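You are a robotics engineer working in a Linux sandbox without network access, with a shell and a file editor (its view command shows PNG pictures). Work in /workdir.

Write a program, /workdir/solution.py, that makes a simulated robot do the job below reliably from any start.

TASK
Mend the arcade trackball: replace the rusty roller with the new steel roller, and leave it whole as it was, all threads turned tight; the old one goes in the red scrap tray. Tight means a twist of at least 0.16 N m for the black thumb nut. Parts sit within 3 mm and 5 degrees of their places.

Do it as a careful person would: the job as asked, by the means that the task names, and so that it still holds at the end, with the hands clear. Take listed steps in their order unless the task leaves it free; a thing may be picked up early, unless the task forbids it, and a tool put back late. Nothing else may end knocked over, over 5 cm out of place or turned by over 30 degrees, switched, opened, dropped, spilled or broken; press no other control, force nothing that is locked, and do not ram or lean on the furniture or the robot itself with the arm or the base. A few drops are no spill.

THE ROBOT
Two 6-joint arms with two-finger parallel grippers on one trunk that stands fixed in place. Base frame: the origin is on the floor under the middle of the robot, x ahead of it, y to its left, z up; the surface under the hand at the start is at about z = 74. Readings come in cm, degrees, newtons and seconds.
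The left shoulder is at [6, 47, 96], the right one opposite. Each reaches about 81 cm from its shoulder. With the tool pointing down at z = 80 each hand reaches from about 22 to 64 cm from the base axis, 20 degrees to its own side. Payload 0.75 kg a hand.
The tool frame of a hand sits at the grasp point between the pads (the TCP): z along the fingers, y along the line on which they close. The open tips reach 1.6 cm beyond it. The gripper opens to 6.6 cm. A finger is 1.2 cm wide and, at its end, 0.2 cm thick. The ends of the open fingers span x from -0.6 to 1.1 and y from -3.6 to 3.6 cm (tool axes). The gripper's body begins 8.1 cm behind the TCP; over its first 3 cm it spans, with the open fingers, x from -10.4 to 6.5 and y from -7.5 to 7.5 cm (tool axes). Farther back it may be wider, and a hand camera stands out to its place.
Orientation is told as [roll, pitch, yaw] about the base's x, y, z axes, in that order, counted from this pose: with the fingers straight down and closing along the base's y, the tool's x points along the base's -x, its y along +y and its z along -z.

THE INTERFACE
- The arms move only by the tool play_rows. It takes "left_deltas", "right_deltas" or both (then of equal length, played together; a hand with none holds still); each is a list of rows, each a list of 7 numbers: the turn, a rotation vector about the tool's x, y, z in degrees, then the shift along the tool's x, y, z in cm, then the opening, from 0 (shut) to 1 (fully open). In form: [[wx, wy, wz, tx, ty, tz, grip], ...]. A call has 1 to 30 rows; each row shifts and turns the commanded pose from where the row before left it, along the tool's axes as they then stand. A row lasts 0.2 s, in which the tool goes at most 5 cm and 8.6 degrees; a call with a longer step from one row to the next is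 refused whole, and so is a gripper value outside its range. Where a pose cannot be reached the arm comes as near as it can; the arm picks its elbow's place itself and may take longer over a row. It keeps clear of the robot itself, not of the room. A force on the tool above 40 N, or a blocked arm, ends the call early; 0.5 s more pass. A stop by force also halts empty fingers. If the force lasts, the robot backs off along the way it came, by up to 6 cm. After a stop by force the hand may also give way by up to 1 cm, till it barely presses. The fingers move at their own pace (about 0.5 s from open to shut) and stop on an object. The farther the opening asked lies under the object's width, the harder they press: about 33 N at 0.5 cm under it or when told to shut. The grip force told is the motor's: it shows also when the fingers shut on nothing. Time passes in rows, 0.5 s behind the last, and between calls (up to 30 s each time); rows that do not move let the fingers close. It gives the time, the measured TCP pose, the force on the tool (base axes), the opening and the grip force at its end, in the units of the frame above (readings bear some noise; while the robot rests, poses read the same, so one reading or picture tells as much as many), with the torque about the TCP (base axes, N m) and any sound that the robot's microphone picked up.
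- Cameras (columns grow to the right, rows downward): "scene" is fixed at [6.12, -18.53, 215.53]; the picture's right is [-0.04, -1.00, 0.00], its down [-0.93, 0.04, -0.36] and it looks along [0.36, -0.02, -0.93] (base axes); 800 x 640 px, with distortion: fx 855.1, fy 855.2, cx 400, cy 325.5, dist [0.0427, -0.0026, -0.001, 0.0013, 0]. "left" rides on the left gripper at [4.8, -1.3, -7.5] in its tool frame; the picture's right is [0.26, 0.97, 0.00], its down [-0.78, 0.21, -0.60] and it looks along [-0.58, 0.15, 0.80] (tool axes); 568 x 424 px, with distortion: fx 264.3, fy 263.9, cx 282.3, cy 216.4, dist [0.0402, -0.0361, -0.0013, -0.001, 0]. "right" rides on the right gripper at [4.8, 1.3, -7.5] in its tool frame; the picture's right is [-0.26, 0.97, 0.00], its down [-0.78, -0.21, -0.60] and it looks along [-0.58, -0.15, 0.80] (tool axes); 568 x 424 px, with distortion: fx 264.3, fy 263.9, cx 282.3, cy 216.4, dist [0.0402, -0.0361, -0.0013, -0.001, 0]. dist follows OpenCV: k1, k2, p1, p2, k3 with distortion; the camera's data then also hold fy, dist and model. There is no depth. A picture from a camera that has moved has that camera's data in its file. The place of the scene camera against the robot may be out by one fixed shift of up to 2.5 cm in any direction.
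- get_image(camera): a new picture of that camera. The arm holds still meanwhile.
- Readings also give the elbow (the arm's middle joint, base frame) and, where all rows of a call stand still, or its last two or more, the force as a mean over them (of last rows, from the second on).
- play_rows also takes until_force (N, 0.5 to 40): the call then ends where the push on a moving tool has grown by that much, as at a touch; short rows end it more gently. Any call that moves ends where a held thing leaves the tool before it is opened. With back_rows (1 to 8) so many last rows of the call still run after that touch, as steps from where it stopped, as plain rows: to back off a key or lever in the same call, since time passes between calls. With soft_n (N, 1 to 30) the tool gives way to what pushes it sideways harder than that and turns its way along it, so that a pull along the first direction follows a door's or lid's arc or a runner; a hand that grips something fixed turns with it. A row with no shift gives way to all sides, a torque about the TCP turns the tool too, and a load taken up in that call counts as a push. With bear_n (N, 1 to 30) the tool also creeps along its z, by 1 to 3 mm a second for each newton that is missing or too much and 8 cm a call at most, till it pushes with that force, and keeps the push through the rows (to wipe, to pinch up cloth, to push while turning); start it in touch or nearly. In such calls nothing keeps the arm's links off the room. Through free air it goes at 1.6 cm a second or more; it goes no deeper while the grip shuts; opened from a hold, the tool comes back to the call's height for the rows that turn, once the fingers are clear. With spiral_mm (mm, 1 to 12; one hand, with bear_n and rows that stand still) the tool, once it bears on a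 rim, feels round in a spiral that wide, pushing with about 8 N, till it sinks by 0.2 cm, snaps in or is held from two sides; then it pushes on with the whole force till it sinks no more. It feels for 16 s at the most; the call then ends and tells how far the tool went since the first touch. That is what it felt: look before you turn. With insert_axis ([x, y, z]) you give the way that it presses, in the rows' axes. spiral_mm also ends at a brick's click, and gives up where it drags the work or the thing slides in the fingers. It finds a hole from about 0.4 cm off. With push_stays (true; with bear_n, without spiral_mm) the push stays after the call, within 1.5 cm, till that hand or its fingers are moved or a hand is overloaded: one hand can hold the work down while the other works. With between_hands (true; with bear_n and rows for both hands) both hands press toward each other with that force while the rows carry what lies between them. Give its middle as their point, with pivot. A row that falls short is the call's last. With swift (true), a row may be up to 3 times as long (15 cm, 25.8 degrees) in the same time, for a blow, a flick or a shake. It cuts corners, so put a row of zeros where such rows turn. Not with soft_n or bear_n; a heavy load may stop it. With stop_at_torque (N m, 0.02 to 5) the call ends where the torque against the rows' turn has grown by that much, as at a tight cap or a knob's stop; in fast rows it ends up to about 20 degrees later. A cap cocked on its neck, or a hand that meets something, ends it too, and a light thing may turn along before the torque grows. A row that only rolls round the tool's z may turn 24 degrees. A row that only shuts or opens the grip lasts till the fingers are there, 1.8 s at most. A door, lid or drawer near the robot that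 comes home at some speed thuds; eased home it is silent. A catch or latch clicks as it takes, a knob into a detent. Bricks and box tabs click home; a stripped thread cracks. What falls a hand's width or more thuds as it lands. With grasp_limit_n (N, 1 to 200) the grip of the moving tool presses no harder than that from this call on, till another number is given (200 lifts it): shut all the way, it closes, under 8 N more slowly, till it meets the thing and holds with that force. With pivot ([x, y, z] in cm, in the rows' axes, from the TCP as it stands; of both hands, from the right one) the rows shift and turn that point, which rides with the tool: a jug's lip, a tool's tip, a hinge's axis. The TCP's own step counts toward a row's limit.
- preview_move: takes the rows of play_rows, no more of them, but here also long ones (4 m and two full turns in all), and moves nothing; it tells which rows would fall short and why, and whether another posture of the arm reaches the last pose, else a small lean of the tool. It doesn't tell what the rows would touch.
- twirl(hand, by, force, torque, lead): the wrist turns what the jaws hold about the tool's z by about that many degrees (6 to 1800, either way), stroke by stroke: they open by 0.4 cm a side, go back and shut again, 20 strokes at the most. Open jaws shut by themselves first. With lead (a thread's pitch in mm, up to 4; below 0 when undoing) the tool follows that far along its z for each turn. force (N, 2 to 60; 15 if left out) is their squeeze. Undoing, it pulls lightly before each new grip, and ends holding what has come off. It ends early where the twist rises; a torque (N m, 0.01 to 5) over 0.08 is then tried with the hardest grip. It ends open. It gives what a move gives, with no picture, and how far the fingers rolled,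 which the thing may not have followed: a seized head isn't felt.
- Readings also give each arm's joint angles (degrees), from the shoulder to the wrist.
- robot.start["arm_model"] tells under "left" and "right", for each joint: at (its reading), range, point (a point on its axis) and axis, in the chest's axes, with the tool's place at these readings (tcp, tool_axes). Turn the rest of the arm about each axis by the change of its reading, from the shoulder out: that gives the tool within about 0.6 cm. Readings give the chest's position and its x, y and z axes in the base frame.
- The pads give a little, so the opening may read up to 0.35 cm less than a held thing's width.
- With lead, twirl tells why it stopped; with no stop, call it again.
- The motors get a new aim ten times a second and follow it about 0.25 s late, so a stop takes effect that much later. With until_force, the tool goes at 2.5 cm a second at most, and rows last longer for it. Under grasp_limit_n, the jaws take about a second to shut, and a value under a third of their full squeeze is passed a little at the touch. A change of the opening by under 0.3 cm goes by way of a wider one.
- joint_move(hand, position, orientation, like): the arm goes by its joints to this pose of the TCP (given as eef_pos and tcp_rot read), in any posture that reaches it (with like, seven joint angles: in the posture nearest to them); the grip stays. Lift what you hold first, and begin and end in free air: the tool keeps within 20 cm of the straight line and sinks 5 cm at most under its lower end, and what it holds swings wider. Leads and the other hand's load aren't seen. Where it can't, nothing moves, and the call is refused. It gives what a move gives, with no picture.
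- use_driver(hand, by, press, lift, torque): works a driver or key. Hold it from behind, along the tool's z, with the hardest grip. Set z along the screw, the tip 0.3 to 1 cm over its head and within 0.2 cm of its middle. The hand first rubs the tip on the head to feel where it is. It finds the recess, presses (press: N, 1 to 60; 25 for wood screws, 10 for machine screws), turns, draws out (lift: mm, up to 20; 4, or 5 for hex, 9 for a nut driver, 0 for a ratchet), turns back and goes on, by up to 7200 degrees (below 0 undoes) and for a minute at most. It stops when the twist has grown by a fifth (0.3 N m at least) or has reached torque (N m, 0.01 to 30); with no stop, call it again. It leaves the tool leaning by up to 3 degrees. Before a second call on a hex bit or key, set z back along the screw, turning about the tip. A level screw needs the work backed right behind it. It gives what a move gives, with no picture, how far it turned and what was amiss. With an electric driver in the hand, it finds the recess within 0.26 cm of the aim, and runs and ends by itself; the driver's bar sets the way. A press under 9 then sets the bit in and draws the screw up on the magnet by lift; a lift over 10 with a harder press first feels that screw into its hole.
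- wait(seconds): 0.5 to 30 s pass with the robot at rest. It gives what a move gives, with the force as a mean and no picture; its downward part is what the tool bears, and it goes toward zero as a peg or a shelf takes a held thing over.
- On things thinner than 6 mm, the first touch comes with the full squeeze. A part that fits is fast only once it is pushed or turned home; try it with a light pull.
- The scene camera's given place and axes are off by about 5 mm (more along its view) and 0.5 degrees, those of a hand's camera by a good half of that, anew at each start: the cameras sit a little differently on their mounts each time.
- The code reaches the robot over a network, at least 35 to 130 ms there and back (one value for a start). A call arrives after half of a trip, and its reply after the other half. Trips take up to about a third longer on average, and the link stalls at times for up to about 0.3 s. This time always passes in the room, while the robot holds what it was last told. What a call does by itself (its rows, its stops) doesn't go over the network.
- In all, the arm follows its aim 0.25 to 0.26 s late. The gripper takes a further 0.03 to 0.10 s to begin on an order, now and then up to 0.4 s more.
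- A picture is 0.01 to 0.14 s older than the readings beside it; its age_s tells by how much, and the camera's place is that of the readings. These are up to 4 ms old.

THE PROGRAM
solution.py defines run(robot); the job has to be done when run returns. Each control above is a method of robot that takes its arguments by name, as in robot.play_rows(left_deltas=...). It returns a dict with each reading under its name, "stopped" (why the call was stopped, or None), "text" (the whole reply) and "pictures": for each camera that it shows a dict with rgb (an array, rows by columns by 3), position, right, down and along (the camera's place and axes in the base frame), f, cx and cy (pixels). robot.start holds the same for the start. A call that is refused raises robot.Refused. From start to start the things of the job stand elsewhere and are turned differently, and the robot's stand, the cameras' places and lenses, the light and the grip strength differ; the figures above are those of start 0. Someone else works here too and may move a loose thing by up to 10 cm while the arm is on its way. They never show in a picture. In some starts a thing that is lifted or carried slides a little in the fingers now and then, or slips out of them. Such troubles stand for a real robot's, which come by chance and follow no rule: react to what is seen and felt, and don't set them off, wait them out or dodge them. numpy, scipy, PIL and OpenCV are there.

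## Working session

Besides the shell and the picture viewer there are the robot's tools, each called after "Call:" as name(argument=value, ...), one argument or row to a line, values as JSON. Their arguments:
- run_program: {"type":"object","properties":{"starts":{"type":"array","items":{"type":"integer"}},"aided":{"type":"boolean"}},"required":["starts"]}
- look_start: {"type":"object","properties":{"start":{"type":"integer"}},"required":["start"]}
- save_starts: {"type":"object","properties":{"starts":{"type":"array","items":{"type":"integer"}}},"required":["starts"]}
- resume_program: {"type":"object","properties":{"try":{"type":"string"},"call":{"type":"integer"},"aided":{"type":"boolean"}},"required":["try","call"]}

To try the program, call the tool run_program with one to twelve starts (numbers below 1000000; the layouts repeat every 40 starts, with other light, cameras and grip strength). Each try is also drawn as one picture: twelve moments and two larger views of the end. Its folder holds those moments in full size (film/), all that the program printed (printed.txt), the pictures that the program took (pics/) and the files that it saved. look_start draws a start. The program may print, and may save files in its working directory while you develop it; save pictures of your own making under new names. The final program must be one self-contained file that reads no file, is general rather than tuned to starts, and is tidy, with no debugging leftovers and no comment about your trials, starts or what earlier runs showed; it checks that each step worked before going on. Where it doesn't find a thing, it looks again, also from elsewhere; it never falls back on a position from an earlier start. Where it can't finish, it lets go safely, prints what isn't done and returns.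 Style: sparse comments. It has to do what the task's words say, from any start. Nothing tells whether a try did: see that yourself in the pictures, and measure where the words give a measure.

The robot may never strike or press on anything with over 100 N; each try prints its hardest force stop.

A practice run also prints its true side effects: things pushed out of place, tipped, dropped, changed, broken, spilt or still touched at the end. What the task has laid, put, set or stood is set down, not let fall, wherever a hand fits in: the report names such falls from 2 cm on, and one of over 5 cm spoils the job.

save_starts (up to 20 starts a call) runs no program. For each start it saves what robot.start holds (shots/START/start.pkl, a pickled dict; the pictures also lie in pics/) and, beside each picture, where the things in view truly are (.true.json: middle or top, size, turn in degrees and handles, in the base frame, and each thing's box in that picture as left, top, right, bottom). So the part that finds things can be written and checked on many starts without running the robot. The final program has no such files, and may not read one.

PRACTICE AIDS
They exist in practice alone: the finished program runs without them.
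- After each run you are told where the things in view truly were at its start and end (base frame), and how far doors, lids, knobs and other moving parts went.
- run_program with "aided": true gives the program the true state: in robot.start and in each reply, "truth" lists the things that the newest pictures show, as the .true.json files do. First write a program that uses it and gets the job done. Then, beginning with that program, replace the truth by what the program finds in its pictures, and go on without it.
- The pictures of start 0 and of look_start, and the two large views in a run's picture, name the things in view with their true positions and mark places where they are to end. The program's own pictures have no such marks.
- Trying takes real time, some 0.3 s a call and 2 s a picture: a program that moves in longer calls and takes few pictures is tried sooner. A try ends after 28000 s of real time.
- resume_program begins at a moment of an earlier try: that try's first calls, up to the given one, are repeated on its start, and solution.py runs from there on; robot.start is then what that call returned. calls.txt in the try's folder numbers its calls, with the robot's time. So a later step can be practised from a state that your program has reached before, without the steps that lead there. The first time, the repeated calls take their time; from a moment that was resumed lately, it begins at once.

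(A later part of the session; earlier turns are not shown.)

```bash
cd /workdir && cat src/a_geom.py src/b_parts.py
```

```text
"""Replaces the rusty roller of the arcade trackball.

Lengths are in cm, angles in degrees. Poses are 4x4 matrices in the work frame: its origin lies
on the work board under the seated ball, x points to the stud and z up.
"""
import functools
import itertools

import cv2
import numpy as np
from scipy.spatial.transform import Rotation

inv = np.linalg.inv
norm = np.linalg.norm
X, Y, Z = np.eye(3)
HOME = np.eye(4)
FINGERS_DOWN = np.diag([-1.0, 1.0, -1.0])
TABLE_HEIGHT = 74
TRIES = 7


class Stuck(Exception):
    """A step could not be done."""


class Mishap(Stuck):
    """A step went wrong in a way that another try may mend."""


# ---------------------------------------------------------------- geometry

def turn(vector):
    return cv2.Rodrigues(np.radians(np.asarray(vector, float)))[0]


def turn_of(R):
    return Rotation.from_matrix(R).as_rotvec(degrees=True)


def frame(point=(0, 0, 0), R=np.eye(3)):
    T = np.eye(4)
    T[:3, :3], T[:3, 3] = R, point
    return T


def flat(point, yaw=0.0):
    return frame(point, turn(Z * yaw))


def twist(six):
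    return frame(six[3:], turn(six[:3]))


def apply(T, points):
    return np.asarray(points, float) @ T[:3, :3].T + T[:3, 3]


def apply_each(poses, points):
    poses = np.asarray(poses)
    return points @ np.swapaxes(poses[..., :3, :3], -1, -2) + poses[..., None, :3, 3]


def gap(goal, now):
    return np.r_[turn_of(goal[:3, :3] @ now[:3, :3].T), goal[:3, 3] - now[:3, 3]]


def raised(T, height):
    return frame(Z * height) @ T


def unit(vector):
    return vector / max(norm(vector), 1e-9)


def heading(vector):
    return np.degrees(np.arctan2(vector[..., 1], vector[..., 0]))


def wrap(angle):
    return (angle + 180) % 360 - 180


def swing(a, b):
    """The rotation vector that takes direction a to direction b."""
    axis = np.cross(a, b)
    return unit(axis) * np.degrees(np.arctan2(norm(axis), a @ b))


def ramp(value, low, high):
    return np.clip((value - low) / (high - low), 0, 1)


def robust_fit(residuals, x, sigma, scale, steps=3):
    """Reweighted Gauss-Newton with a zero-mean prior on x."""
    for _ in range(steps):
        r = residuals(x)
        J = np.array([(residuals(x + e) - r) / 1e-3 for e in np.eye(len(x)) * 1e-3])
        weight = 1 / (1 + (r / scale) ** 2) ** 2 / max(scale, 1) ** 2
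        x = x - np.linalg.solve(J * weight @ J.T + np.diag(sigma ** -2.0), J @ (weight * r) + x / sigma ** 2)
    return x


class Shape:
    """An axis-aligned box, cylinder or sphere; `rounded` names the axes in which it is round."""

    def __init__(self, colour, centre, half, rounded='', solid=True):
        self.colour, self.solid = colour, solid
        self.centre, self.half = np.array(centre, float), np.array(half, float)
        self.rounded = np.array([axis in rounded for axis in 'xyz'])

    def vertices(self, eye):
        angles = np.linspace(0, 2 * np.pi, 40, endpoint=False)
        circle = np.c_[np.cos(angles), np.sin(angles)]
        if self.rounded.all():
            sight = eye - self.centre
            near = min(self.half[0] / norm(sight), 0.99)
            rim = np.c_[circle * np.sqrt(1 - near ** 2), np.full(len(circle), near)]
            corners = rim @ turn(swing(Z, sight)).T
        elif self.rounded.any():
            corners = np.ones((len(circle), 3))
            corners[:, self.rounded] = circle
            corners = np.r_[corners, -corners]
        else:
            corners = np.array(list(itertools.product((-1, 1), repeat=3)))
        return self.centre + corners * self.half

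    def hides(self, eye, points):
        half = np.maximum(self.half - 0.03, 0.01)
        start, way = (eye - self.centre) / half, (points - eye) / half + 1e-9
        ends = np.sort([(-1 - start) / way, (1 - start) / way], axis=0)
        enter, leave = np.maximum(ends[0].max(1), 0), np.minimum(ends[1].min(1), 1)
        if self.rounded.any():
            start, way = start[self.rounded], way[:, self.rounded]
            a, b = (way ** 2).sum(1), way @ start
            root = np.sqrt(np.maximum(b ** 2 - a * (start @ start - 1), 0))
            enter, leave = np.maximum(enter, (-b - root) / a), np.minimum(leave, (-b + root) / a)
        return enter < leave

    def surface(self, spacing=1.0):
        counts = (2 * self.half / spacing).astype(int) + 2
        grid = np.array(list(itertools.product(*[np.linspace(-1, 1, count) for count in counts])))
        grid = grid[np.abs(grid).max(1) == 1]
        grid[:, self.rounded] /= np.maximum(norm(grid[:, self.rounded], axis=1, keepdims=True), 1)
        return self.centre + grid * self.half

    def distance(self, points):
        """Signed distance of points from the surface."""
        local = points - self.centre
        beyond = (np.abs(local) - self.half)[:, ~self.rounded]
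        if self.rounded.any():
            beyond = np.c_[beyond, norm(local[:, self.rounded], axis=1) - self.half[self.rounded][0]]
        return norm(np.maximum(beyond, 0), axis=1) + np.minimum(beyond.max(1), 0)


def box(colour, xs, ys, zs, solid=True):
    limits = np.array([xs, ys, zs], float)
    return Shape(colour, limits.mean(1), np.abs(limits[:, 1] - limits[:, 0]) / 2, solid=solid)


def walls(xs, ys, top):
    return [*[box(None, (x, x + inward), ys, (0, top)) for x, inward in zip(xs, (0.3, -0.3))],
            *[box(None, xs, (y, y + inward), (0, top)) for y, inward in zip(ys, (0.3, -0.3))]]


def post(colour, x, y, radius, zs, solid=True):
    return Shape(colour, (x, y, np.mean(zs)), (radius, radius, (zs[1] - zs[0]) / 2), 'xy', solid)


def shaft(colour, radius, xs):
    return Shape(colour, (np.mean(xs), 0, 0), ((xs[1] - xs[0]) / 2, radius, radius), 'yz')


# ---------------------------------------------------------------- the hand and the things

FULL_OPENING, FULL_GRIP = 6.6, 200
PINCH = np.array([0.3, 0, 1.25])
# Corners of the finger on the tool's +y side, with y counted from its pad.
TIP_FRONT, TIP_BACK = np.array([0.872, 0.012, 1.629]), np.array([-0.079, 0.003, 1.61])
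TIP_OUTER = np.array([0.872, 0.246, 1.629])
ROOT_BACK, ROOT_OUTER = np.array([-2.489, 0.672, -5.0]), np.array([1.918, 2.412, -3.5])
FINGER = np.array([TIP_FRONT, TIP_BACK, TIP_OUTER, ROOT_OUTER, (-3.1, 0.8, -6.5), (1.9, 0.5, -3.5),
                   (2, 4.5, -6), (-3.1, 4.5, -6.5)])
KNUCKLE = np.array([(x, y, z) for x, z in ((1.9, -3.4), (2.6, -3.9), (3.0, -4.8), (2.6, -7.5), (-1, -7.5))
                    for y in (0.45, 2.9)] + [(1.5, 4.5, -7.5)])
FINGER_SKIN = np.array([(x, y, 1.62 - 5.12 * share) for share in (0, 0.1, 0.2, 0.3, 0.42, 0.55, 0.7, 0.85, 1, 1.15, 1.3)
                        for y, front in ((0, 1.5), (0.12 + 1.1 * share, 1.3), (0.24 + 2.17 * share, 1.05))
                        for x in np.linspace(-0.08 - 1.92 * share, 0.87 + front * share, int(2.5 + 4 * share))])
HAND_BODY = np.array([*itertools.product((-3.3, 0, 3.3), np.linspace(-8, 8, 9), (-7.6, -11)),
                      *itertools.product((-11, -8.5, -6), (-3, 0, 3), (-9.5, -15)),
                      *itertools.product((5, 7), (-3, -1, 1, 3), (-6.6, -9.5))])
CAMERA_MOUNT = {'left': twist([-31.163, -23.965, 72.438, 4.82, -1.28, -7.46]),
                'right': twist([-25.679, -33.357, 100.808, 4.82, 1.28, -7.36])}
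# How far a fit may turn a thing about x, y, z and shift it along them.
SLIDING = (0.01, 0.01, 3, 0.5, 0.5, 0.001)
TUMBLING = (3, 3, 6, 0.5, 0.5, 0.3)
PINCHED = (0.5, 3, 0.5, 0.4, 0.08, 0.04)


def hand_points(opening):
    finger = FINGER_SKIN + Y * opening / 2
    return np.vstack([finger, finger * [1, -1, 1], HAND_BODY])


def hand_axes(yaw, pitch=0.0):
    """Tool axes; a positive pitch swings the fingers out along `yaw`."""
    return turn(Z * yaw) @ turn(Y * -pitch) @ FINGERS_DOWN


def hand_at(point, R, local=PINCH):
    """The tool pose with axes R that has the tool's point `local` at `point`."""
    return frame(np.asarray(point, float) - R @ local, R)


def spins(axis, angles):
    return np.array([frame(R=turn(axis * angle)) for angle in sorted(angles, key=abs)])


def circle(radius, z, count=12):
    return [turn(Z * 360 * k / count) @ X * radius + Z * z for k in range(count)]


def border(xs, ys, z):
    corners = np.array([(xs[0], ys[0], z), (xs[1], ys[0], z), (xs[1], ys[1], z), (xs[0], ys[1], z)], float)
    return np.linspace(corners, np.roll(corners, 1, axis=0), 5, endpoint=False).reshape(-1, 3)


class Thing:
    """Something on the bench, described in its own frame.

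    resting: its pose on level ground; perches: how much higher it may be caught on something;
    deck: the height at which it bears other things; freedom: how it can be displaced;
    signs: colours expected at points, by which it is spotted;
    grasps: tool poses that hold it, each with a penalty; spins: turns that leave it the same.
    """
    pose = deck = None
    resting = HOME
    freedom = SLIDING
    yaws = perches = (0,)
    spins = HOME[None]

    def surface(self, spacing=1.0):
        return np.vstack([shape.surface(spacing) for shape in self.shapes])

    def distance_from(self, pose):
        """How far it sticks out of the space that it would fill at a pose."""
        return max(shape.distance(apply(inv(pose) @ self.pose, shape.surface())).max() for shape in self.shapes)


class Board(Thing):
    name = 'work board'
    thickness = 0.8
    shapes = [box('blue', (-15, 15), (-40, 40), (-thickness, 0))]
    signs = [('blue', border((-14.3, 14.3), (-39.3, 39.3), 0)), ('not blue', border((-16, 16), (-41, 41), 0))]
    yaws = range(-90, 90)


class Tray(Thing):
    name = 'scrap tray'
    deck = 0.4
    shapes = [box('red', (-4.98, 4.98), (-5.98, 5.98), (0, 2.45), solid=False), *walls((-5, 5), (-6, 6), 2.5)]
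    signs = [('red', border((-4.3, 4.3), (-5.3, 5.3), 2.3)), ('not red', border((-6, 6), (-7, 7), 1.5))]
    yaws = range(-90, 90, 10)


class Ring(Thing):
    name = 'ball rest'
    seat = flat((0, 0, 3.1))
    shapes = [post('dark', 0, 0, 2.05, (0, 0.8))]
    signs = [('dark', circle(1.78, 0.5)), ('not dark', circle(0.7, 0.4)), ('blue', circle(2.9, 0.4))]


class Housing(Thing):
    name = 'housing'
    deck = 0.4
    ball_seat, cover_seat = flat((0, 0, 4.8)), flat((0, 0, 6.5))
    roller_seats = flat((-2.5, -1.5, 2.3), -90), flat((1.5, 2.5, 2.3))
    forks = [box(None, *apply(seat, [(x - 0.2, -1.1, -1.9), (x + 0.2, 1.1, 0.7)]).T)
             for seat in roller_seats for x in (-2.25, 2.25)]
    shapes = [box('black', (-5.5, 7.2), (-5.5, 5.5), (0.4, 3.8), solid=False), *walls((-5.5, 7.2), (-5.5, 5.5), 3.8),
              post('black', 5.6, 0, 0.7, (0.4, 6.2)), post(None, 5.6, 0, 0.3, (6.2, 7.1)), *forks,
              post(None, 1.75, -1.75, 0.7, (0.4, 3)),
              *[post(None, x, y, 0.35, (0, 4.6)) for x in (-4.85, 6.55) for y in (-4.85, 4.85)]]
    signs = [('dark', border((-5.35, 7.05), (-5.35, 5.35), 3.3)), ('dark', [(5.6, 0, 5)]),
             ('not dark', border((-6.5, 8.2), (-6.5, 6.5), 3.3))]
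    yaws = range(0, 360, 4)
    width, opening = 0.3, 1.6
    grasps = [(hand_at((-5.35, 0, 3.2), hand_axes(yaw, pitch)), 0) for yaw in (-90, 90) for pitch in range(-20, 21, 4)]


class Cover(Thing):
    name = 'cover'
    deck, freedom = 0, TUMBLING
    nut_seat = flat((5.6, 0, 0.7))
    bars = [box('orange', (-0.95, 2.55), (3.75 * side, 4.65 * side), (0, 1.48)) for side in (-1, 1)]
    shapes = [box('cream', (-5.5, 7.2), (-5.5, 5.5), (-2.7, 0)), *bars]
    signs = [*[('orange', [(x, y, 3.8) for x in (-0.6, 0.8, 2.2)]) for y in (-4.2, 4.2)],
             ('cream', border((-5, 6.7), (-5, 5), 2.7)), ('not cream', circle(1.9, 2.7))]
    resting, perches = flat((0, 0, 2.7)), (0, 1.8, 3.6)
    yaws = range(-88, 89, 4)
    width, opening = 0.9, 2.4
    grasps = [(hand_at((0.8, y, 0.65), hand_axes(yaw, pitch)), 0)
              for y in (-4.2, 4.2) for yaw in (0, 180) for pitch in range(-30, 31, 2)]


class Ball(Thing):
    name = 'ball'
    freedom = TUMBLING
    shapes = [Shape('yellowish', (0, 0, 0), [2.86] * 3, 'xyz')]
    signs = [('yellow', circle(2.3, 2.86)), ('not yellow', circle(4, 2.86))]
    resting, perches = flat((0, 0, 2.86)), (0, 1.8)
    width, opening = 5.6, FULL_OPENING
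    grasps = [(hand_at((0, 0, 0), hand_axes(0, pitch), PINCH - Z * 0.3), 0) for pitch in range(0, 45, 2)]
    spins = spins(Z, range(0, 360, 10))


class Nut(Thing):
    name = 'thumb nut'
    freedom = TUMBLING
    shapes = [post(None, 0, 0, 1.27, (-0.7, 0.68)), post('grey', 0, 0, 1.278, (0.69, 0.7), solid=False),
              post('dark', 0, 0, 0.32, (0.69, 0.7), solid=False)]
    signs = [('grey', circle(0.85, 1.3)), ('not grey', circle(2.5, 1.3))] * 2
    resting = flat((0, 0, 0.7))
    width, opening = 2.45, 3.6
    grasps = [(hand_at((0, 0, 0.1), hand_axes(0, pitch)), 0) for pitch in range(0, 37)]
    spins = spins(Z, range(0, 360, 4))


class Roller(Thing):
    """Its x axis points to the toothed wheel, which the hand's camera should face."""
    freedom = TUMBLING
    resting, perches = frame((0, 0, 0.88), turn(Y * -5.2)), (0, 1.1, 2.3)
    yaws = range(0, 360, 8)
    width, opening = 1.3, 2.2
    grasps = [(hand_at((x, 0, 0), hand_axes(yaw, pitch), PINCH - Z * deeper), 8 * abs(x) - 10 * deeper + 8 - yaw / 30)
              for x in (-1, -0.5, 0, 0.5, 1) for yaw in (0, 180) for pitch in range(-35, 36, 5) for deeper in (0, 0.2)]
    wheel = shaft('dark', 1.17, (2.83, 3.03))
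    spins = spins(X, range(-36, 37, 3))

    def __init__(self, name, colour):
        self.name = name
        self.shapes = [shaft(colour, 0.68, (-2, 2)), shaft('steel', 0.5, (-2.5, -2)), shaft(None, 0.5, (2, 2.5)), self.wheel]
        self.grasps = [(tool, penalty) for tool, penalty in self.grasps
                       if self.wheel.distance(apply(tool, hand_points(self.width))).min() > 0.25]
        self.signs = [*[(colour, [(x * side, 0, 1) for x in np.linspace(0, 1.8, 5)]) for side in (-1, 1)],
                      *[('dark', [(2.92, y * side, 1.2) for y in (0.55, 0.8)]) for side in (-1, 1)],
                      ('not ' + colour, [(x, y, 0.8) for x in (-1, 0, 1, 2, 3.8) for y in (-1.5, 1.5)] + [(4, 0, 0.8)]),
                      ('not dark', [(x, y, 0.8) for x in (1, 2, 3.8) for y in (-1.7, 1.7)] + [(4.2, 0, 0.8)])]


TRACKBALL_SIGNS = [('yellow', circle(1.2, 7.2)), ('grey', [(5.6, 0, 7.8) + point for point in circle(0.7, 0)]),
                   ('orange', [(x, y, 7.6) for x in (-0.3, 0.8, 1.9) for y in (-4.2, 4.2)]),
                   ('cream', [(x, y, 6.5) for x in (-4.3, 6.2) for y in (-3.8, 3.8)])]
```

```bash
cd /workdir && cat src/c_vision.py src/d_arm.py
```

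```text
# ---------------------------------------------------------------- pictures

BOARD_TINT = (-0.42, -0.27)
# Soft colour classes of a = log(R/G), b = log(G/B) and v = log brightness against the board's.
COLOURS = {
    'blue': lambda a, b, v: ramp(-a - b, 0.3, 0.5),
    'yellow': lambda a, b, v: ramp(b - a, 0.4, 0.7),
    'yellowish': lambda a, b, v: 1.5 * ramp(b, -0.2, 1) * ramp(v, -1.2, -0.6),
    'orange': lambda a, b, v: ramp(np.minimum(a, b), 0.33, 0.45),
    'red': lambda a, b, v: ramp(a - b, 0.3, 0.55),
    'cream': lambda a, b, v: ramp(-abs(a + b - 0.1), -0.42, -0.09) * ramp(v, -0.8, -0.4),
    'wood': lambda a, b, v: ramp(a + b, 0.17, 0.27) * ramp(-a - b, -0.8, -0.6) * ramp(v, -0.9, -0.6),
    'ground': lambda *tones: COLOURS['blue'](*tones) + COLOURS['wood'](*tones),
    'steel': lambda a, b, v: ramp(a + b, -0.5, -0.25) * ramp(-a - b, -0.27, -0.1) * ramp(v, -0.9, -0.5),
    'grey': lambda a, b, v: ramp(-abs(a + b + 0.07), -0.4, -0.2) * ramp(-v, -0.35, 0.45),
    'dark': lambda a, b, v: np.maximum(0.1 - v, 0),
    'black': lambda a, b, v: np.maximum(ramp(-v, 0.2, 1.1), ramp(-v, 0.05, 0.35) * (1 - COLOURS['ground'](a, b, v))),
}
COLOURS['rust'] = COLOURS['orange']
# Metal mirrors what is around it, so any edge may be its outline.
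SHINY = ['steel', 'rust', 'grey']


class View:
    """A picture with its lens; T is the camera's pose."""

    def __init__(self, picture):
        self.lens = picture
        self.rgb = np.asarray(picture['rgb'])
        axes = np.c_[picture['right'], picture['down'], picture['along']]
        self.T = frame(picture['position'], turn(turn_of(axes)))
        self.blind = np.zeros(self.rgb.shape[:2], np.uint8)
        self.smooth = cv2.GaussianBlur(self.rgb.astype(np.float32), (0, 0), 0.7)
        log = np.log(self.smooth + 8)
        a, b, v = log[..., 0] - log[..., 1], log[..., 1] - log[..., 2], log.mean(2)
        board = (a < -0.2) & (a + b < -0.3) & (b < -0.05) & (self.rgb.max(2) > 50)
        usual = [np.median(c[board]) for c in (a, b, v)] if board.sum() > 500 else (-0.38, -0.22, 4.8)
        self.tones = a - usual[0] + BOARD_TINT[0], b - usual[1] + BOARD_TINT[1], v - usual[2]

    def colour(self, name):
        return 1 - self.colour(name[4:]) if name.startswith('not ') else COLOURS[name](*self.tones).astype(np.float32)

    def project(self, points, camera=None):
        camera = self.T if camera is None else camera
        local = (np.asarray(points, float) - camera[:3, 3]) @ camera[:3, :3]
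        depth = np.maximum(local[..., 2], 0.05)
        x, y = local[..., 0] / depth, local[..., 1] / depth
        k1, k2, p1, p2 = self.lens.get('dist', np.zeros(5))[:4]
        u, v = np.clip(x, -1.5, 1.5), np.clip(y, -1.5, 1.5)
        r2 = np.minimum(x * x + y * y, 2.2)
        radial = 1 + r2 * (k1 + k2 * r2)
        x = x * radial + 2 * p1 * u * v + p2 * (r2 + 2 * u * u)
        y = y * radial + 2 * p2 * u * v + p1 * (r2 + 2 * v * v)
        f = self.lens['f']
        return np.stack([f * x + self.lens['cx'], self.lens.get('fy', f) * y + self.lens['cy']], -1)

    def at_height(self, pixel, z):
        f = self.lens['f']
        K = np.array([[f, 0, self.lens['cx']], [0, self.lens.get('fy', f), self.lens['cy']], [0, 0, 1]])
        dist = np.array(self.lens.get('dist', np.zeros(5)), float)
        ray = self.T[:3, :3] @ np.r_[cv2.undistortPoints(np.array([[pixel]], float), K, dist).ravel(), 1]
        return self.T[:3, 3] + ray * (z - self.T[2, 3]) / ray[2]

    def pixels_per_cm(self, point):
        return self.lens['f'] / norm(point - self.T[:3, 3], axis=-1)

    def shows(self, pixels):
        return sample(1 - self.blind, pixels) > 0

    def blobs(self, colour, least=6):
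        """Centre and area of each patch of a colour, largest first."""
        _, _, stats, centres = cv2.connectedComponentsWithStats((self.colour(colour) > 0.5).astype(np.uint8))
        order = 1 + np.argsort(-stats[1:, 4])
        return [(centres[i], stats[i, 4]) for i in order if stats[i, 4] >= least]

    def outline(self, shapes, T, others=(), spacing=4.0):
        """Visible silhouette points of a part (in its frame), their picture normals and colours."""
        eye = apply(inv(T), self.T[:3, 3])
        points, normals, colours = [], [], []
        for shape in shapes:
            if shape.colour is None:
                continue
            corners = shape.vertices(eye)
            pixels = self.project(apply(T, corners))
            hull = cv2.convexHull(pixels.astype(np.float32), returnPoints=False).ravel()
            after = np.roll(hull, -1)
            sides = pixels[after] - pixels[hull]
            length = np.maximum(norm(sides, axis=1), 1e-6)
            run = np.r_[0, np.cumsum(np.minimum(length, 60 * spacing))]
            at = np.interp(np.arange(spacing / 2, run[-1], spacing), run, np.arange(len(run)))
            side = np.minimum(at.astype(int), len(hull) - 1)
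            share = (at - side)[:, None]
            points.append(corners[hull[side]] * (1 - share) + corners[after[side]] * share)
            normals.append((sides[:, ::-1] * [1, -1] / length[:, None])[side])
            colours += [shape.colour] * len(side)
        points, normals = np.vstack(points), np.vstack(normals)
        keep = self.sees(apply(T, points), [(shapes, T), *[body for body in others if body[0] is not shapes]])
        return points[keep], normals[keep], np.array(colours)[keep]

    def sees(self, points, bodies):
        keep = self.shows(self.project(points))
        rays = points - self.T[:3, 3]
        lengths = norm(rays, axis=1)
        for shapes, T in bodies:
            eye, local = apply(inv(T), self.T[:3, 3]), apply(inv(T), points)
            for shape in shapes:
                sight = T[:3, :3] @ (shape.centre - eye)
                near = keep & (sight @ sight - (rays @ sight / lengths) ** 2 < shape.half @ shape.half)
                if shape.solid and near.any():
                    keep[near] = ~shape.hides(eye, local[near])
        return keep

    def edges(self, shapes, T, reach, others=()):
        """Matches the outline to colour edges: points, pixels found, normals and how many were sought."""
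        points, normals, colours = self.outline(shapes, T, others)
        steps = np.arange(-reach - 2.5, reach + 2.6, 0.5)
        pixels = self.project(apply(T, points))
        lines = pixels[:, None] + normals[:, None] * steps[:, None]
        inside = np.zeros(lines.shape[:2])
        for colour in set(colours):
            inside[colours == colour] = sample(self.colour(colour), lines[colours == colour])
        rgb = sample(self.smooth, lines)
        slope = norm(rgb[:, 3:-7] - rgb[:, 7:-3], axis=2)
        shiny = np.isin(colours, SHINY)[:, None] * (1 - sample(self.colour('ground'), lines[:, :-10]))
        gate = ramp(np.maximum(inside[:, :-10] - inside[:, 10:], 0.2 * shiny), 0.05, 0.35) * self.shows(lines[:, 5:-5])
        steps = steps[5:-5]
        peak = (slope[:, 1:-1] >= slope[:, :-2]) & (slope[:, 1:-1] > slope[:, 2:]) & (slope[:, 1:-1] > 8)
        merit = peak * (np.sqrt(slope) * gate * np.exp(-0.5 * (steps / reach) ** 2))[:, 1:-1]
        rows, best = np.arange(len(points)), merit.argmax(1)
        before, top, behind = (slope[rows, best + k] for k in range(3))
        offset = steps[best + 1] + 0.25 * (before - behind) / np.minimum(before - 2 * top + behind, -1e-6)
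        found = merit[rows, best] > 1
        return points[found], (pixels + normals * offset[:, None])[found], normals[found], len(points)


def sample(image, pixels):
    """Values of an image at an array of pixels; zero outside it."""
    count = pixels.size // 2
    grid = np.zeros((count // 256 + 1, 256, 2), np.float32)
    grid.reshape(-1, 2)[:count] = np.clip(pixels.reshape(-1, 2), -9, 9000)
    values = cv2.remap(image, grid, None, cv2.INTER_LINEAR).reshape(-1, *image.shape[2:])
    return values[:count].reshape(pixels.shape[:-1] + image.shape[2:])


def fit_part(views, shapes, guess, freedom, others=(), reaches=(12, 8, 5, 3, 2), pivot=None):
    """Refines a part's pose on its edges. Gives the pose and the share of its outline that fits."""
    def moved(x):
        return pivot @ twist(x) @ local

    def residuals(x):
        T = moved(x)
        return np.concatenate([((view.project(apply(T, points)) - pixels) * normals).sum(1)
                               for view, (points, pixels, normals, _) in zip(views, matches)])

    pivot = frame(guess[:3, 3]) if pivot is None else pivot
    x, local = np.zeros(6), inv(pivot) @ guess
    for reach in reaches:
        matches = [view.edges(shapes, moved(x), reach, others) for view in views]
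        x = robust_fit(residuals, x, np.array(freedom, float), reach / 2)
    sought = sum(match[3] for match in matches)
    return moved(x), (np.abs(residuals(x)) < 1.2).sum() / max(sought, 20)


def colour_at(views, colour, points, others=()):
    """How much of a colour points have, as the mean over the views that see them."""
    total, count = np.full(len(points), 0.003), np.full(len(points), 0.01)
    for view in views:
        seen = view.sees(points, others)
        total[seen] += np.clip(sample(view.colour(colour), view.project(points[seen])), 0, 1)
        count += seen
    return total / count


def search(views, signs, centre, reach, level, yaws, others=(), step=0.3):
    """Scores flat poses near a centre by the colours at a thing's signs. Gives the best few, best first."""
    margin = int(max(norm(np.array(points)[:, :2], axis=1).max() for _, points in signs) / step) + 1
    size = 2 * int(reach / step) + 1
    ticks = (np.arange(size + 2 * margin) - size // 2 - margin) * step
    grid = np.stack(np.broadcast_arrays(centre[0] + ticks[:, None], centre[1] + ticks, 0), -1)
    grid[..., 2] = level(grid)
    layers = {(colour, z): colour_at(views, colour, grid.reshape(-1, 3) + Z * z, others).reshape(grid.shape[:2])
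              for colour, z in {(colour, points[0][2]) for colour, points in signs}}
    scores = np.ones((len(yaws), size, size))
    for (score, yaw), (colour, points) in itertools.product(zip(scores, yaws), signs):
        cells = np.rint(apply(flat((0, 0, 0), yaw), points)[:, :2] / step).astype(int) + margin
        score *= sum(layers[colour, points[0][2]][i:i + size, j:j + size] for i, j in cells) / len(cells)
    found, apart = [], int(2.5 / step)
    for _ in range(3):
        k, i, j = np.unravel_index(scores.argmax(), scores.shape)
        alike = np.abs(wrap(np.array(yaws) - yaws[k])) < 90
        around = alike, slice(max(i - apart, 0), i + apart), slice(max(j - apart, 0), j + apart)
        peak = np.argwhere(scores[around] >= 0.9 * scores[k, i, j])
        yaw = yaws[k] + wrap(np.array(yaws)[alike][peak[:, 0]] - yaws[k]).mean()
        point = grid[peak[:, 1] + around[1].start + margin, peak[:, 2] + around[2].start + margin].mean(0)
        found.append((scores[k, i, j], flat(point, yaw)))
        scores[around] = 0
    return found


class Chart:
    """A map of the ground on which pictures have shown that no unknown thing stands."""
    cell, extent = 0.15, 45

    def __init__(self, ground):
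        ticks = np.arange(-self.extent, self.extent, self.cell)
        self.points = np.stack(np.broadcast_arrays(ticks, ticks[:, None], 0), -1)
        self.points[..., 2] = ground(self.points) + 1
        self.bare = np.zeros(self.points.shape[:2], bool)
        self.mark(False)

    def mark(self, bare):
        self.bare[~self.bare] = bare
        inner, outer = (cv2.distanceTransform(mask.astype(np.uint8), cv2.DIST_L2, 5) for mask in (self.bare, ~self.bare))
        self.distance = (inner - outer) * self.cell

    def add_view(self, view):
        points = self.points[~self.bare]
        ground = cv2.erode((view.colour('ground') > 0.5) * (1 - view.blind), np.ones((3, 3), np.uint8))
        self.mark((sample(ground, view.project(points)) > 0) & (view.pixels_per_cm(points) > 7))

    def add_thing(self, thing):
        points = apply(inv(thing.pose), self.points[~self.bare])
        self.mark(np.any([shape.distance(points) < 0.25 for shape in thing.shapes], axis=0))

    def room(self, points):
        return sample(self.distance, (points[..., :2] + self.extent) / self.cell)

# ---------------------------------------------------------------- arms

JOINTS = [0, 1, 3, 4, 5, 6]
TOUCH = 7
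# The hand must stay ahead of, or above, this edge of the room that the robot's stand needs.
STAND_FRONT, STAND_TOP = 25, 91
SLACK = np.array([0.08, 1.2, 0.22, 0, 0, 0])
# Spread of the unknowns between readings and truth: joint zeros, the arm's foot, the tool.
ERROR_SPREAD = np.array([1, 1, 1, 3, 3, 3, 0.3, 0.3, 2, 3, 3, 3, 0.25, 0.25, 0.25, 0.07, 0.07, 0.12])


class Arm:
    """One arm, calibrated by its own camera and driven with its joints' friction made up for."""

    def __init__(self, robot, side):
        self.robot, self.side = robot, side
        model, start = robot.start['arm_model'][side], robot.start
        chest = frame(start['chest position'], turn(turn_of(np.array(start['chest axes']).T)))
        self.axes = np.array([unit(chest[:3, :3] @ model['axis'][j]) for j in JOINTS])
        self.points = apply(chest, np.array(model['point'])[JOINTS])
        self.zero, self.limits = np.array(model['at'])[JOINTS], np.array(model['range'])[JOINTS]
        self.tool = chest @ frame(model['tcp'], turn(turn_of(np.array(model['tool_axes']).T)))
        shoulder, elbow, wrist = self.points[[1, 2, 4]]
        self.span = norm(elbow - shoulder) + norm(wrist - elbow)
        self.hand_length = norm(self.tool[:3, 3] - wrist)
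        self.base, self.errors, self.mount = HOME, np.zeros(len(ERROR_SPREAD)), CAMERA_MOUNT[side]
        self.opening, self.load, self.hold = FULL_OPENING, None, None
        self.take(start)
        self.aim, self.goal, self.play = self.q, self.q, np.zeros(6)

    def chain(self, q):
        """Tool pose and Jacobian in the base frame."""
        T, axes, points = HOME, [], []
        for axis, point, angle in zip(self.axes, self.points, q - self.zero):
            axes.append(T[:3, :3] @ axis)
            points.append(apply(T, point))
            R = turn(axis * angle)
            T = T @ frame(point - R @ point, R)
        T = T @ self.tool
        return T, np.r_[np.transpose(axes), np.radians(np.cross(axes, T[:3, 3] - points)).T]

    def solve(self, goal, q, damping=1e-5):
        for _ in range(12):
            T, J = self.chain(q)
            step = np.linalg.solve(J.T @ J + damping * np.eye(6), J.T @ gap(goal, T))
            q = q + step * min(1, 15 / max(np.abs(step).max(), 1e-9))
            if np.abs(step).max() < 0.005:
                break
        return q

    def pose_of(self, q, errors=None):
        errors = self.errors if errors is None else errors
        return twist(errors[6:12]) @ self.base @ self.chain(q + errors[:6])[0] @ twist(errors[12:])

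    def joints_for(self, pose, q):
        return self.solve(inv(self.foot) @ pose @ inv(twist(self.errors[12:])), q + self.errors[:6]) - self.errors[:6]

    @property
    def foot(self):
        return twist(self.errors[6:12]) @ self.base

    @property
    def pose(self):
        return self.pose_of(self.q)

    @property
    def shoulder(self):
        return apply(self.foot, self.points[1])

    def bearing(self, point):
        return heading(point - self.shoulder)

    def wrist(self, pose):
        return pose[..., :3, 3] - pose[..., :3, 2] * self.hand_length

    def spare_reach(self, pose):
        """How much farther the wrist could go; low down, the shoulder meets its stop before the arm is straight."""
        way = self.wrist(pose) - self.shoulder
        return self.span - norm(way, axis=-1) - 0.18 * np.maximum(2 - way[..., 2], 0)

    def clears_stand(self, points, margin=0):
        points = apply(inv(self.foot), points)
        return (points[..., 0] > STAND_FRONT + margin) | (points[..., 2] > STAND_TOP)

    def attitude(self, pose):
        """The tool's lean (a rotation vector) and its roll away from the arm's plane."""
        lean = swing(-Z, pose[:3, 2])
        return lean, wrap(heading(-turn(-lean) @ pose[:3, 0]) - self.bearing(self.wrist(pose)))

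    def strain(self, poses):
        """How awkward each of an array of tool poses is; infinite if it is out of reach."""
        spare = self.spare_reach(poses)
        lean = np.degrees(np.arccos(np.clip(-poses[..., 2, 2], -1, 1)))
        roll = np.abs(wrap(heading(-poses[..., :3, 0]) - self.bearing(self.wrist(poses))))
        strain = lean + lean ** 2 / 50 + roll / 40 + 25 * np.maximum(2.2 - spare, 0)
        within = (spare > 1) & (spare < self.span - 24) & (roll < 160) & self.clears_stand(poses[..., :3, 3])
        return np.where(within, strain, np.inf)

    def take(self, reply):
        side = self.side
        R = Rotation.from_euler('xyz', reply[side + '_tcp_rot'], degrees=True).as_matrix() @ FINGERS_DOWN
        q = np.array(reply[side + '_joint angles'], float)[JOINTS]
        T, J = self.chain(q)
        trust = np.array([1, 1, 1, 50, 50, 50])
        miss = gap(frame(reply[side + '_eef_pos'], R), T)
        self.q = q + np.linalg.solve(J.T * trust @ J + 0.3 * np.eye(6), J.T @ (trust * miss))
        self.width, self.reply = reply[side + '_width'], reply
        self.support, self.torque = reply[side + '_contact_force'][2], reply[side + '_wrist_torque'][2]

    def slack(self, q):
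        """Half the range over which each joint's aim can move while friction holds the joint."""
        slack = SLACK.copy()
        slack[1] *= np.interp(norm((self.wrist(self.chain(q)[0]) - self.points[1])[:2]), (20, 60), (0.6, 1))
        return slack

    def drive(self, path, rest=1, touching=False, **options):
        """Takes the joints through a list of angles."""
        aimed, rows = self.chain(self.aim)[0], []
        grip = float(np.clip(self.opening / FULL_OPENING, 0, 1))
        if not np.all(np.abs(np.diff([self.goal, *path], axis=0)) < 30):
            raise Stuck(f'the {self.side} arm has no smooth way to its goal')
        for goal in path:
            slack = self.slack(goal)
            play = np.clip(self.play + 12 * (goal - self.goal), -slack, slack)
            self.aim, self.goal, self.play = self.aim + goal - self.goal + play - self.play, goal, play
            step = inv(aimed) @ self.chain(self.aim)[0]
            aimed, spin, shift = aimed @ step, turn_of(step[:3, :3]), step[:3, 3]
            parts = int(max(norm(spin) / 8.5, norm(shift) / 4.9)) + 1
            rows += [[*(spin / parts).tolist(), *(turn(-spin * k / parts) @ shift / parts).tolist(), grip]
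                     for k in range(parts)]
        rows += [[0.0] * 6 + [grip]] * rest
        for first in range(0, len(rows), 30):
            self.take(self.robot.play_rows(**{self.side + '_deltas': rows[first:first + 30]}, **options))
            if self.reply['stopped'] or 'out of reach' in self.reply['text']:
                self.aim, self.goal, self.play = self.q, self.q, np.zeros(6)
                self.check_load()
                raise Mishap(f"the {self.side} arm stopped short: {self.reply['stopped'] or 'out of reach'}")
            self.check_load()
        if not touching:
            slack = self.slack(self.goal)
            self.play = np.clip(self.play + 3 * (self.q - self.goal) * (np.abs(self.play) < slack), -slack, slack)
            self.goal = self.q

    def check_load(self):
        thing = self.load
        if thing:
            thing.pose = self.pose @ self.hold
            if self.width < thing.width - 0.6 or 'left the tool' in str(self.reply['stopped']):
                self.load = None
                raise Mishap(f'the {thing.name} slipped out of the fingers')

    def fine_joints_for(self, pose, q):
        """Like joints_for, but the sticky shoulder stays and the hand tips a little about its jaws instead."""
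        def miss(q):
            off = inv(pose) @ self.pose_of(q)
            return np.r_[turn_of(off[:3, :3]) * [0.04, 0.015, 0.04], apply(off, PINCH) - PINCH]

        free = np.delete(np.eye(6), 1, axis=0)
        for _ in range(3):
            now = miss(q)
            J = np.transpose([miss(q + e) - now for e in free * 0.01]) / 0.01
            q = q - np.linalg.lstsq(J, now, rcond=None)[0] @ free
        return q

    def follow(self, poses, fine=False, **options):
        path = [self.goal]
        for pose in poses:
            path.append((self.fine_joints_for if fine else self.joints_for)(pose, path[-1]))
        return self.drive(path[1:], **options)

    def drawn_in(self, pose, spare):
        inward = unit((self.shoulder - self.wrist(pose)) * [1, 1, 0])
        return frame(inward * max(0.0, 1.1 * (spare - self.spare_reach(pose)))) @ pose

    def line(self, start, goal, pace=2.5):
        """Poses on the way to a goal, turning the wrist the way round that its joint allows."""
        (lean0, roll0), (lean1, roll1) = self.attitude(start), self.attitude(goal)
        yaw0 = self.bearing(self.wrist(start)) + roll0
        yaw1 = yaw0 + roll1 - roll0 + wrap(self.bearing(self.wrist(goal)) - self.bearing(self.wrist(start)))
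        way = goal[:3, 3] - start[:3, 3]
        count = int(max(norm(way) / pace, np.hypot(yaw1 - yaw0, norm(lean1 - lean0)) / 7)) + 1
        poses = []
        for share in np.arange(1, count + 1) / count:
            R = turn(lean0 + (lean1 - lean0) * share) @ hand_axes(yaw0 + (yaw1 - yaw0) * share)
            poses.append(self.drawn_in(frame(start[:3, 3] + way * share, R), 0.7))
        return poses

    def move(self, *goals, pace=2.5, **options):
        poses = [self.pose_of(self.goal)]
        for goal in goals:
            poses += self.line(poses[-1], goal, pace)
        return self.follow(poses[1:], **options)

    def settle(self, goal, within=0.06, tries=8, fine=False):
        """Creeps to a nearby goal, unless something bears the hand."""
        for _ in range(tries):
            near = norm((apply(goal, PINCH) - apply(self.pose, PINCH)) * [1, 1, 0.5]) < within
            aligned = fine or norm(gap(goal, self.pose)[:3]) < 1.2 + 4 * within
            if near and aligned or self.support > TOUCH:
                break
            q = self.joints_for(goal, self.q)
            if fine or abs(q - self.q)[1] < 0.9:
                q = self.q + 0.7 * (self.fine_joints_for(goal, self.q) - self.q)
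            # The controller ignores tiny steps unless a wiggle of the wrist goes with them.
            self.drive([q + [0, 0, 0, 0, 0, 1.5], q])

    def go(self, goal, within, pace, tries=8):
        self.move(goal, pace=pace)
        self.settle(goal, within, tries)

    def grip(self, opening, **options):
        self.opening = opening
        self.drive([], rest=3, touching=True, **options)
        return self.width

    def look(self):
        self.drive([], rest=2, touching=True)
        view = View(self.robot.get_image(camera=self.side)['pictures'][self.side])
        view.q, view.width = self.q, self.width
        return self.place_camera(view)

    def place_camera(self, view):
        view.T = self.pose_of(view.q) @ self.mount
        view.blind[:] = 0
        for corners, side in itertools.product((FINGER, KNUCKLE), (-1, 1)):
            pixels = view.project((corners + Y * view.width / 2) * [1, side, 1], self.mount)
            cv2.fillConvexPoly(view.blind, cv2.convexHull(np.clip(pixels, -9999, 9999).astype(np.int32)), 1)
        view.blind = cv2.dilate(view.blind, np.ones((7, 7), np.uint8))
        return view

    def viewpoint(self, point, distance, yaw, pitch=0.0):
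        """A pose from which the camera has a point just ahead of the fingertips, leaning if it must."""
        local = self.mount[:3, 3] + unit(np.array([2.2, 0, 1.6]) - self.mount[:3, 3]) * distance
        outward = np.cross(unit((point - self.shoulder) * [1, 1, 0]), Z)
        for lean in range(0, 42, 2):
            pose = hand_at(point, turn(outward * lean) @ hand_axes(yaw, pitch), local)
            if self.spare_reach(pose) > 1.5:
                break
        return self.drawn_in(pose, 1.5)

    def fit_mount(self, views):
        """Finds how the camera sits on the hand from the outline of the open fingers."""
        nominal, view = CAMERA_MOUNT[self.side], views[0]
        light = np.mean([np.log(np.minimum(v.smooth.max(2), 150) + 25) for v in views], axis=0)
        points, ahead, sides = [], [], []
        for side in (-1, 1):
            for a, b, shares in ((ROOT_BACK, TIP_BACK, np.linspace(0.15, 0.95, 24)),
                                 (TIP_BACK, TIP_FRONT, np.linspace(0.25, 0.75, 6)),
                                 (TIP_OUTER, ROOT_OUTER, np.linspace(0.06, 0.6, 16))):
                for share in shares:
                    points.append((a + (b - a) * share + Y * view.width / 2) * [1, side, 1])
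                    ahead.append(points[-1] + (b - a) * [0.01, 0.01 * side, 0.01])
                    sides.append([side, -side])
        x = np.zeros(6)
        for reach in (24, 16, 10, 6, 4, 3):
            pixels = view.project(points, nominal @ twist(x))
            along = view.project(ahead, nominal @ twist(x)) - pixels
            normals = along[:, ::-1] * sides / norm(along, axis=1)[:, None]
            steps = np.arange(-reach - 1, reach + 1.1, 0.25)
            profile = sample(light, pixels[:, None] + normals[:, None] * steps[:, None])
            found = pixels + normals * steps[4:-4][(profile[:, 8:] - profile[:, :-8]).argmax(1)][:, None]
            x = robust_fit(lambda x: 2 * ((view.project(points, nominal @ twist(x)) - found) * normals).sum(1),
                           x, np.array([0.3, 0.3, 0.3, 0.25, 0.25, 0.4]), reach / 1.5)
        self.mount = nominal @ twist(x)

    def fit_to_marks(self, marks):
        """Fits the arm's errors to (view, point, pixel) sightings."""
        def residuals(errors):
            return np.concatenate([view.project(point, self.pose_of(view.q, errors) @ self.mount) - pixel
                                   for view, point, pixel in marks]) * 4

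        for scale in (400, 60, 16):
            self.errors = robust_fit(residuals, self.errors, ERROR_SPREAD * max(1, scale / 16), scale)

    def fit_to_edges(self, views, things, board):
        """Fits the arm's errors and the board's place to the edges seen. Gives the share of them that fits."""
        def bodies(x):
            return [(thing.shapes, thing.pose) for thing in things] + [(board.shapes, board.pose @ flat((*x[-2:], 0), x[-3]))]

        def residuals(x):
            cameras, poses = [self.pose_of(view.q, x[:-3]) @ self.mount for view in views], bodies(x)
            return np.concatenate([((views[v].project(apply(poses[b][1], points), cameras[v]) - pixels) * normals).sum(1)
                                   for v, b, (points, pixels, normals, _) in matches])

        x = np.r_[self.errors, 0, 0, 0]
        for reach in (10, 7, 5, 3, 2):
            matches = [(v, b, self.place_camera(view).edges(shapes, T, reach, bodies(x)))
                       for v, view in enumerate(views) for b, (shapes, T) in enumerate(bodies(x))]
            x = robust_fit(residuals, x, np.r_[ERROR_SPREAD / 2, 0.5, 0.5, 0.5], reach / 2, steps=2)
            self.errors = x[:-3]
        share = (np.abs(residuals(x)) < 1.5).sum() / max(sum(match[2][3] for match in matches), 1)
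        board.pose = bodies(x)[-1][1]
        for view in views:
            self.place_camera(view)
        return share
```

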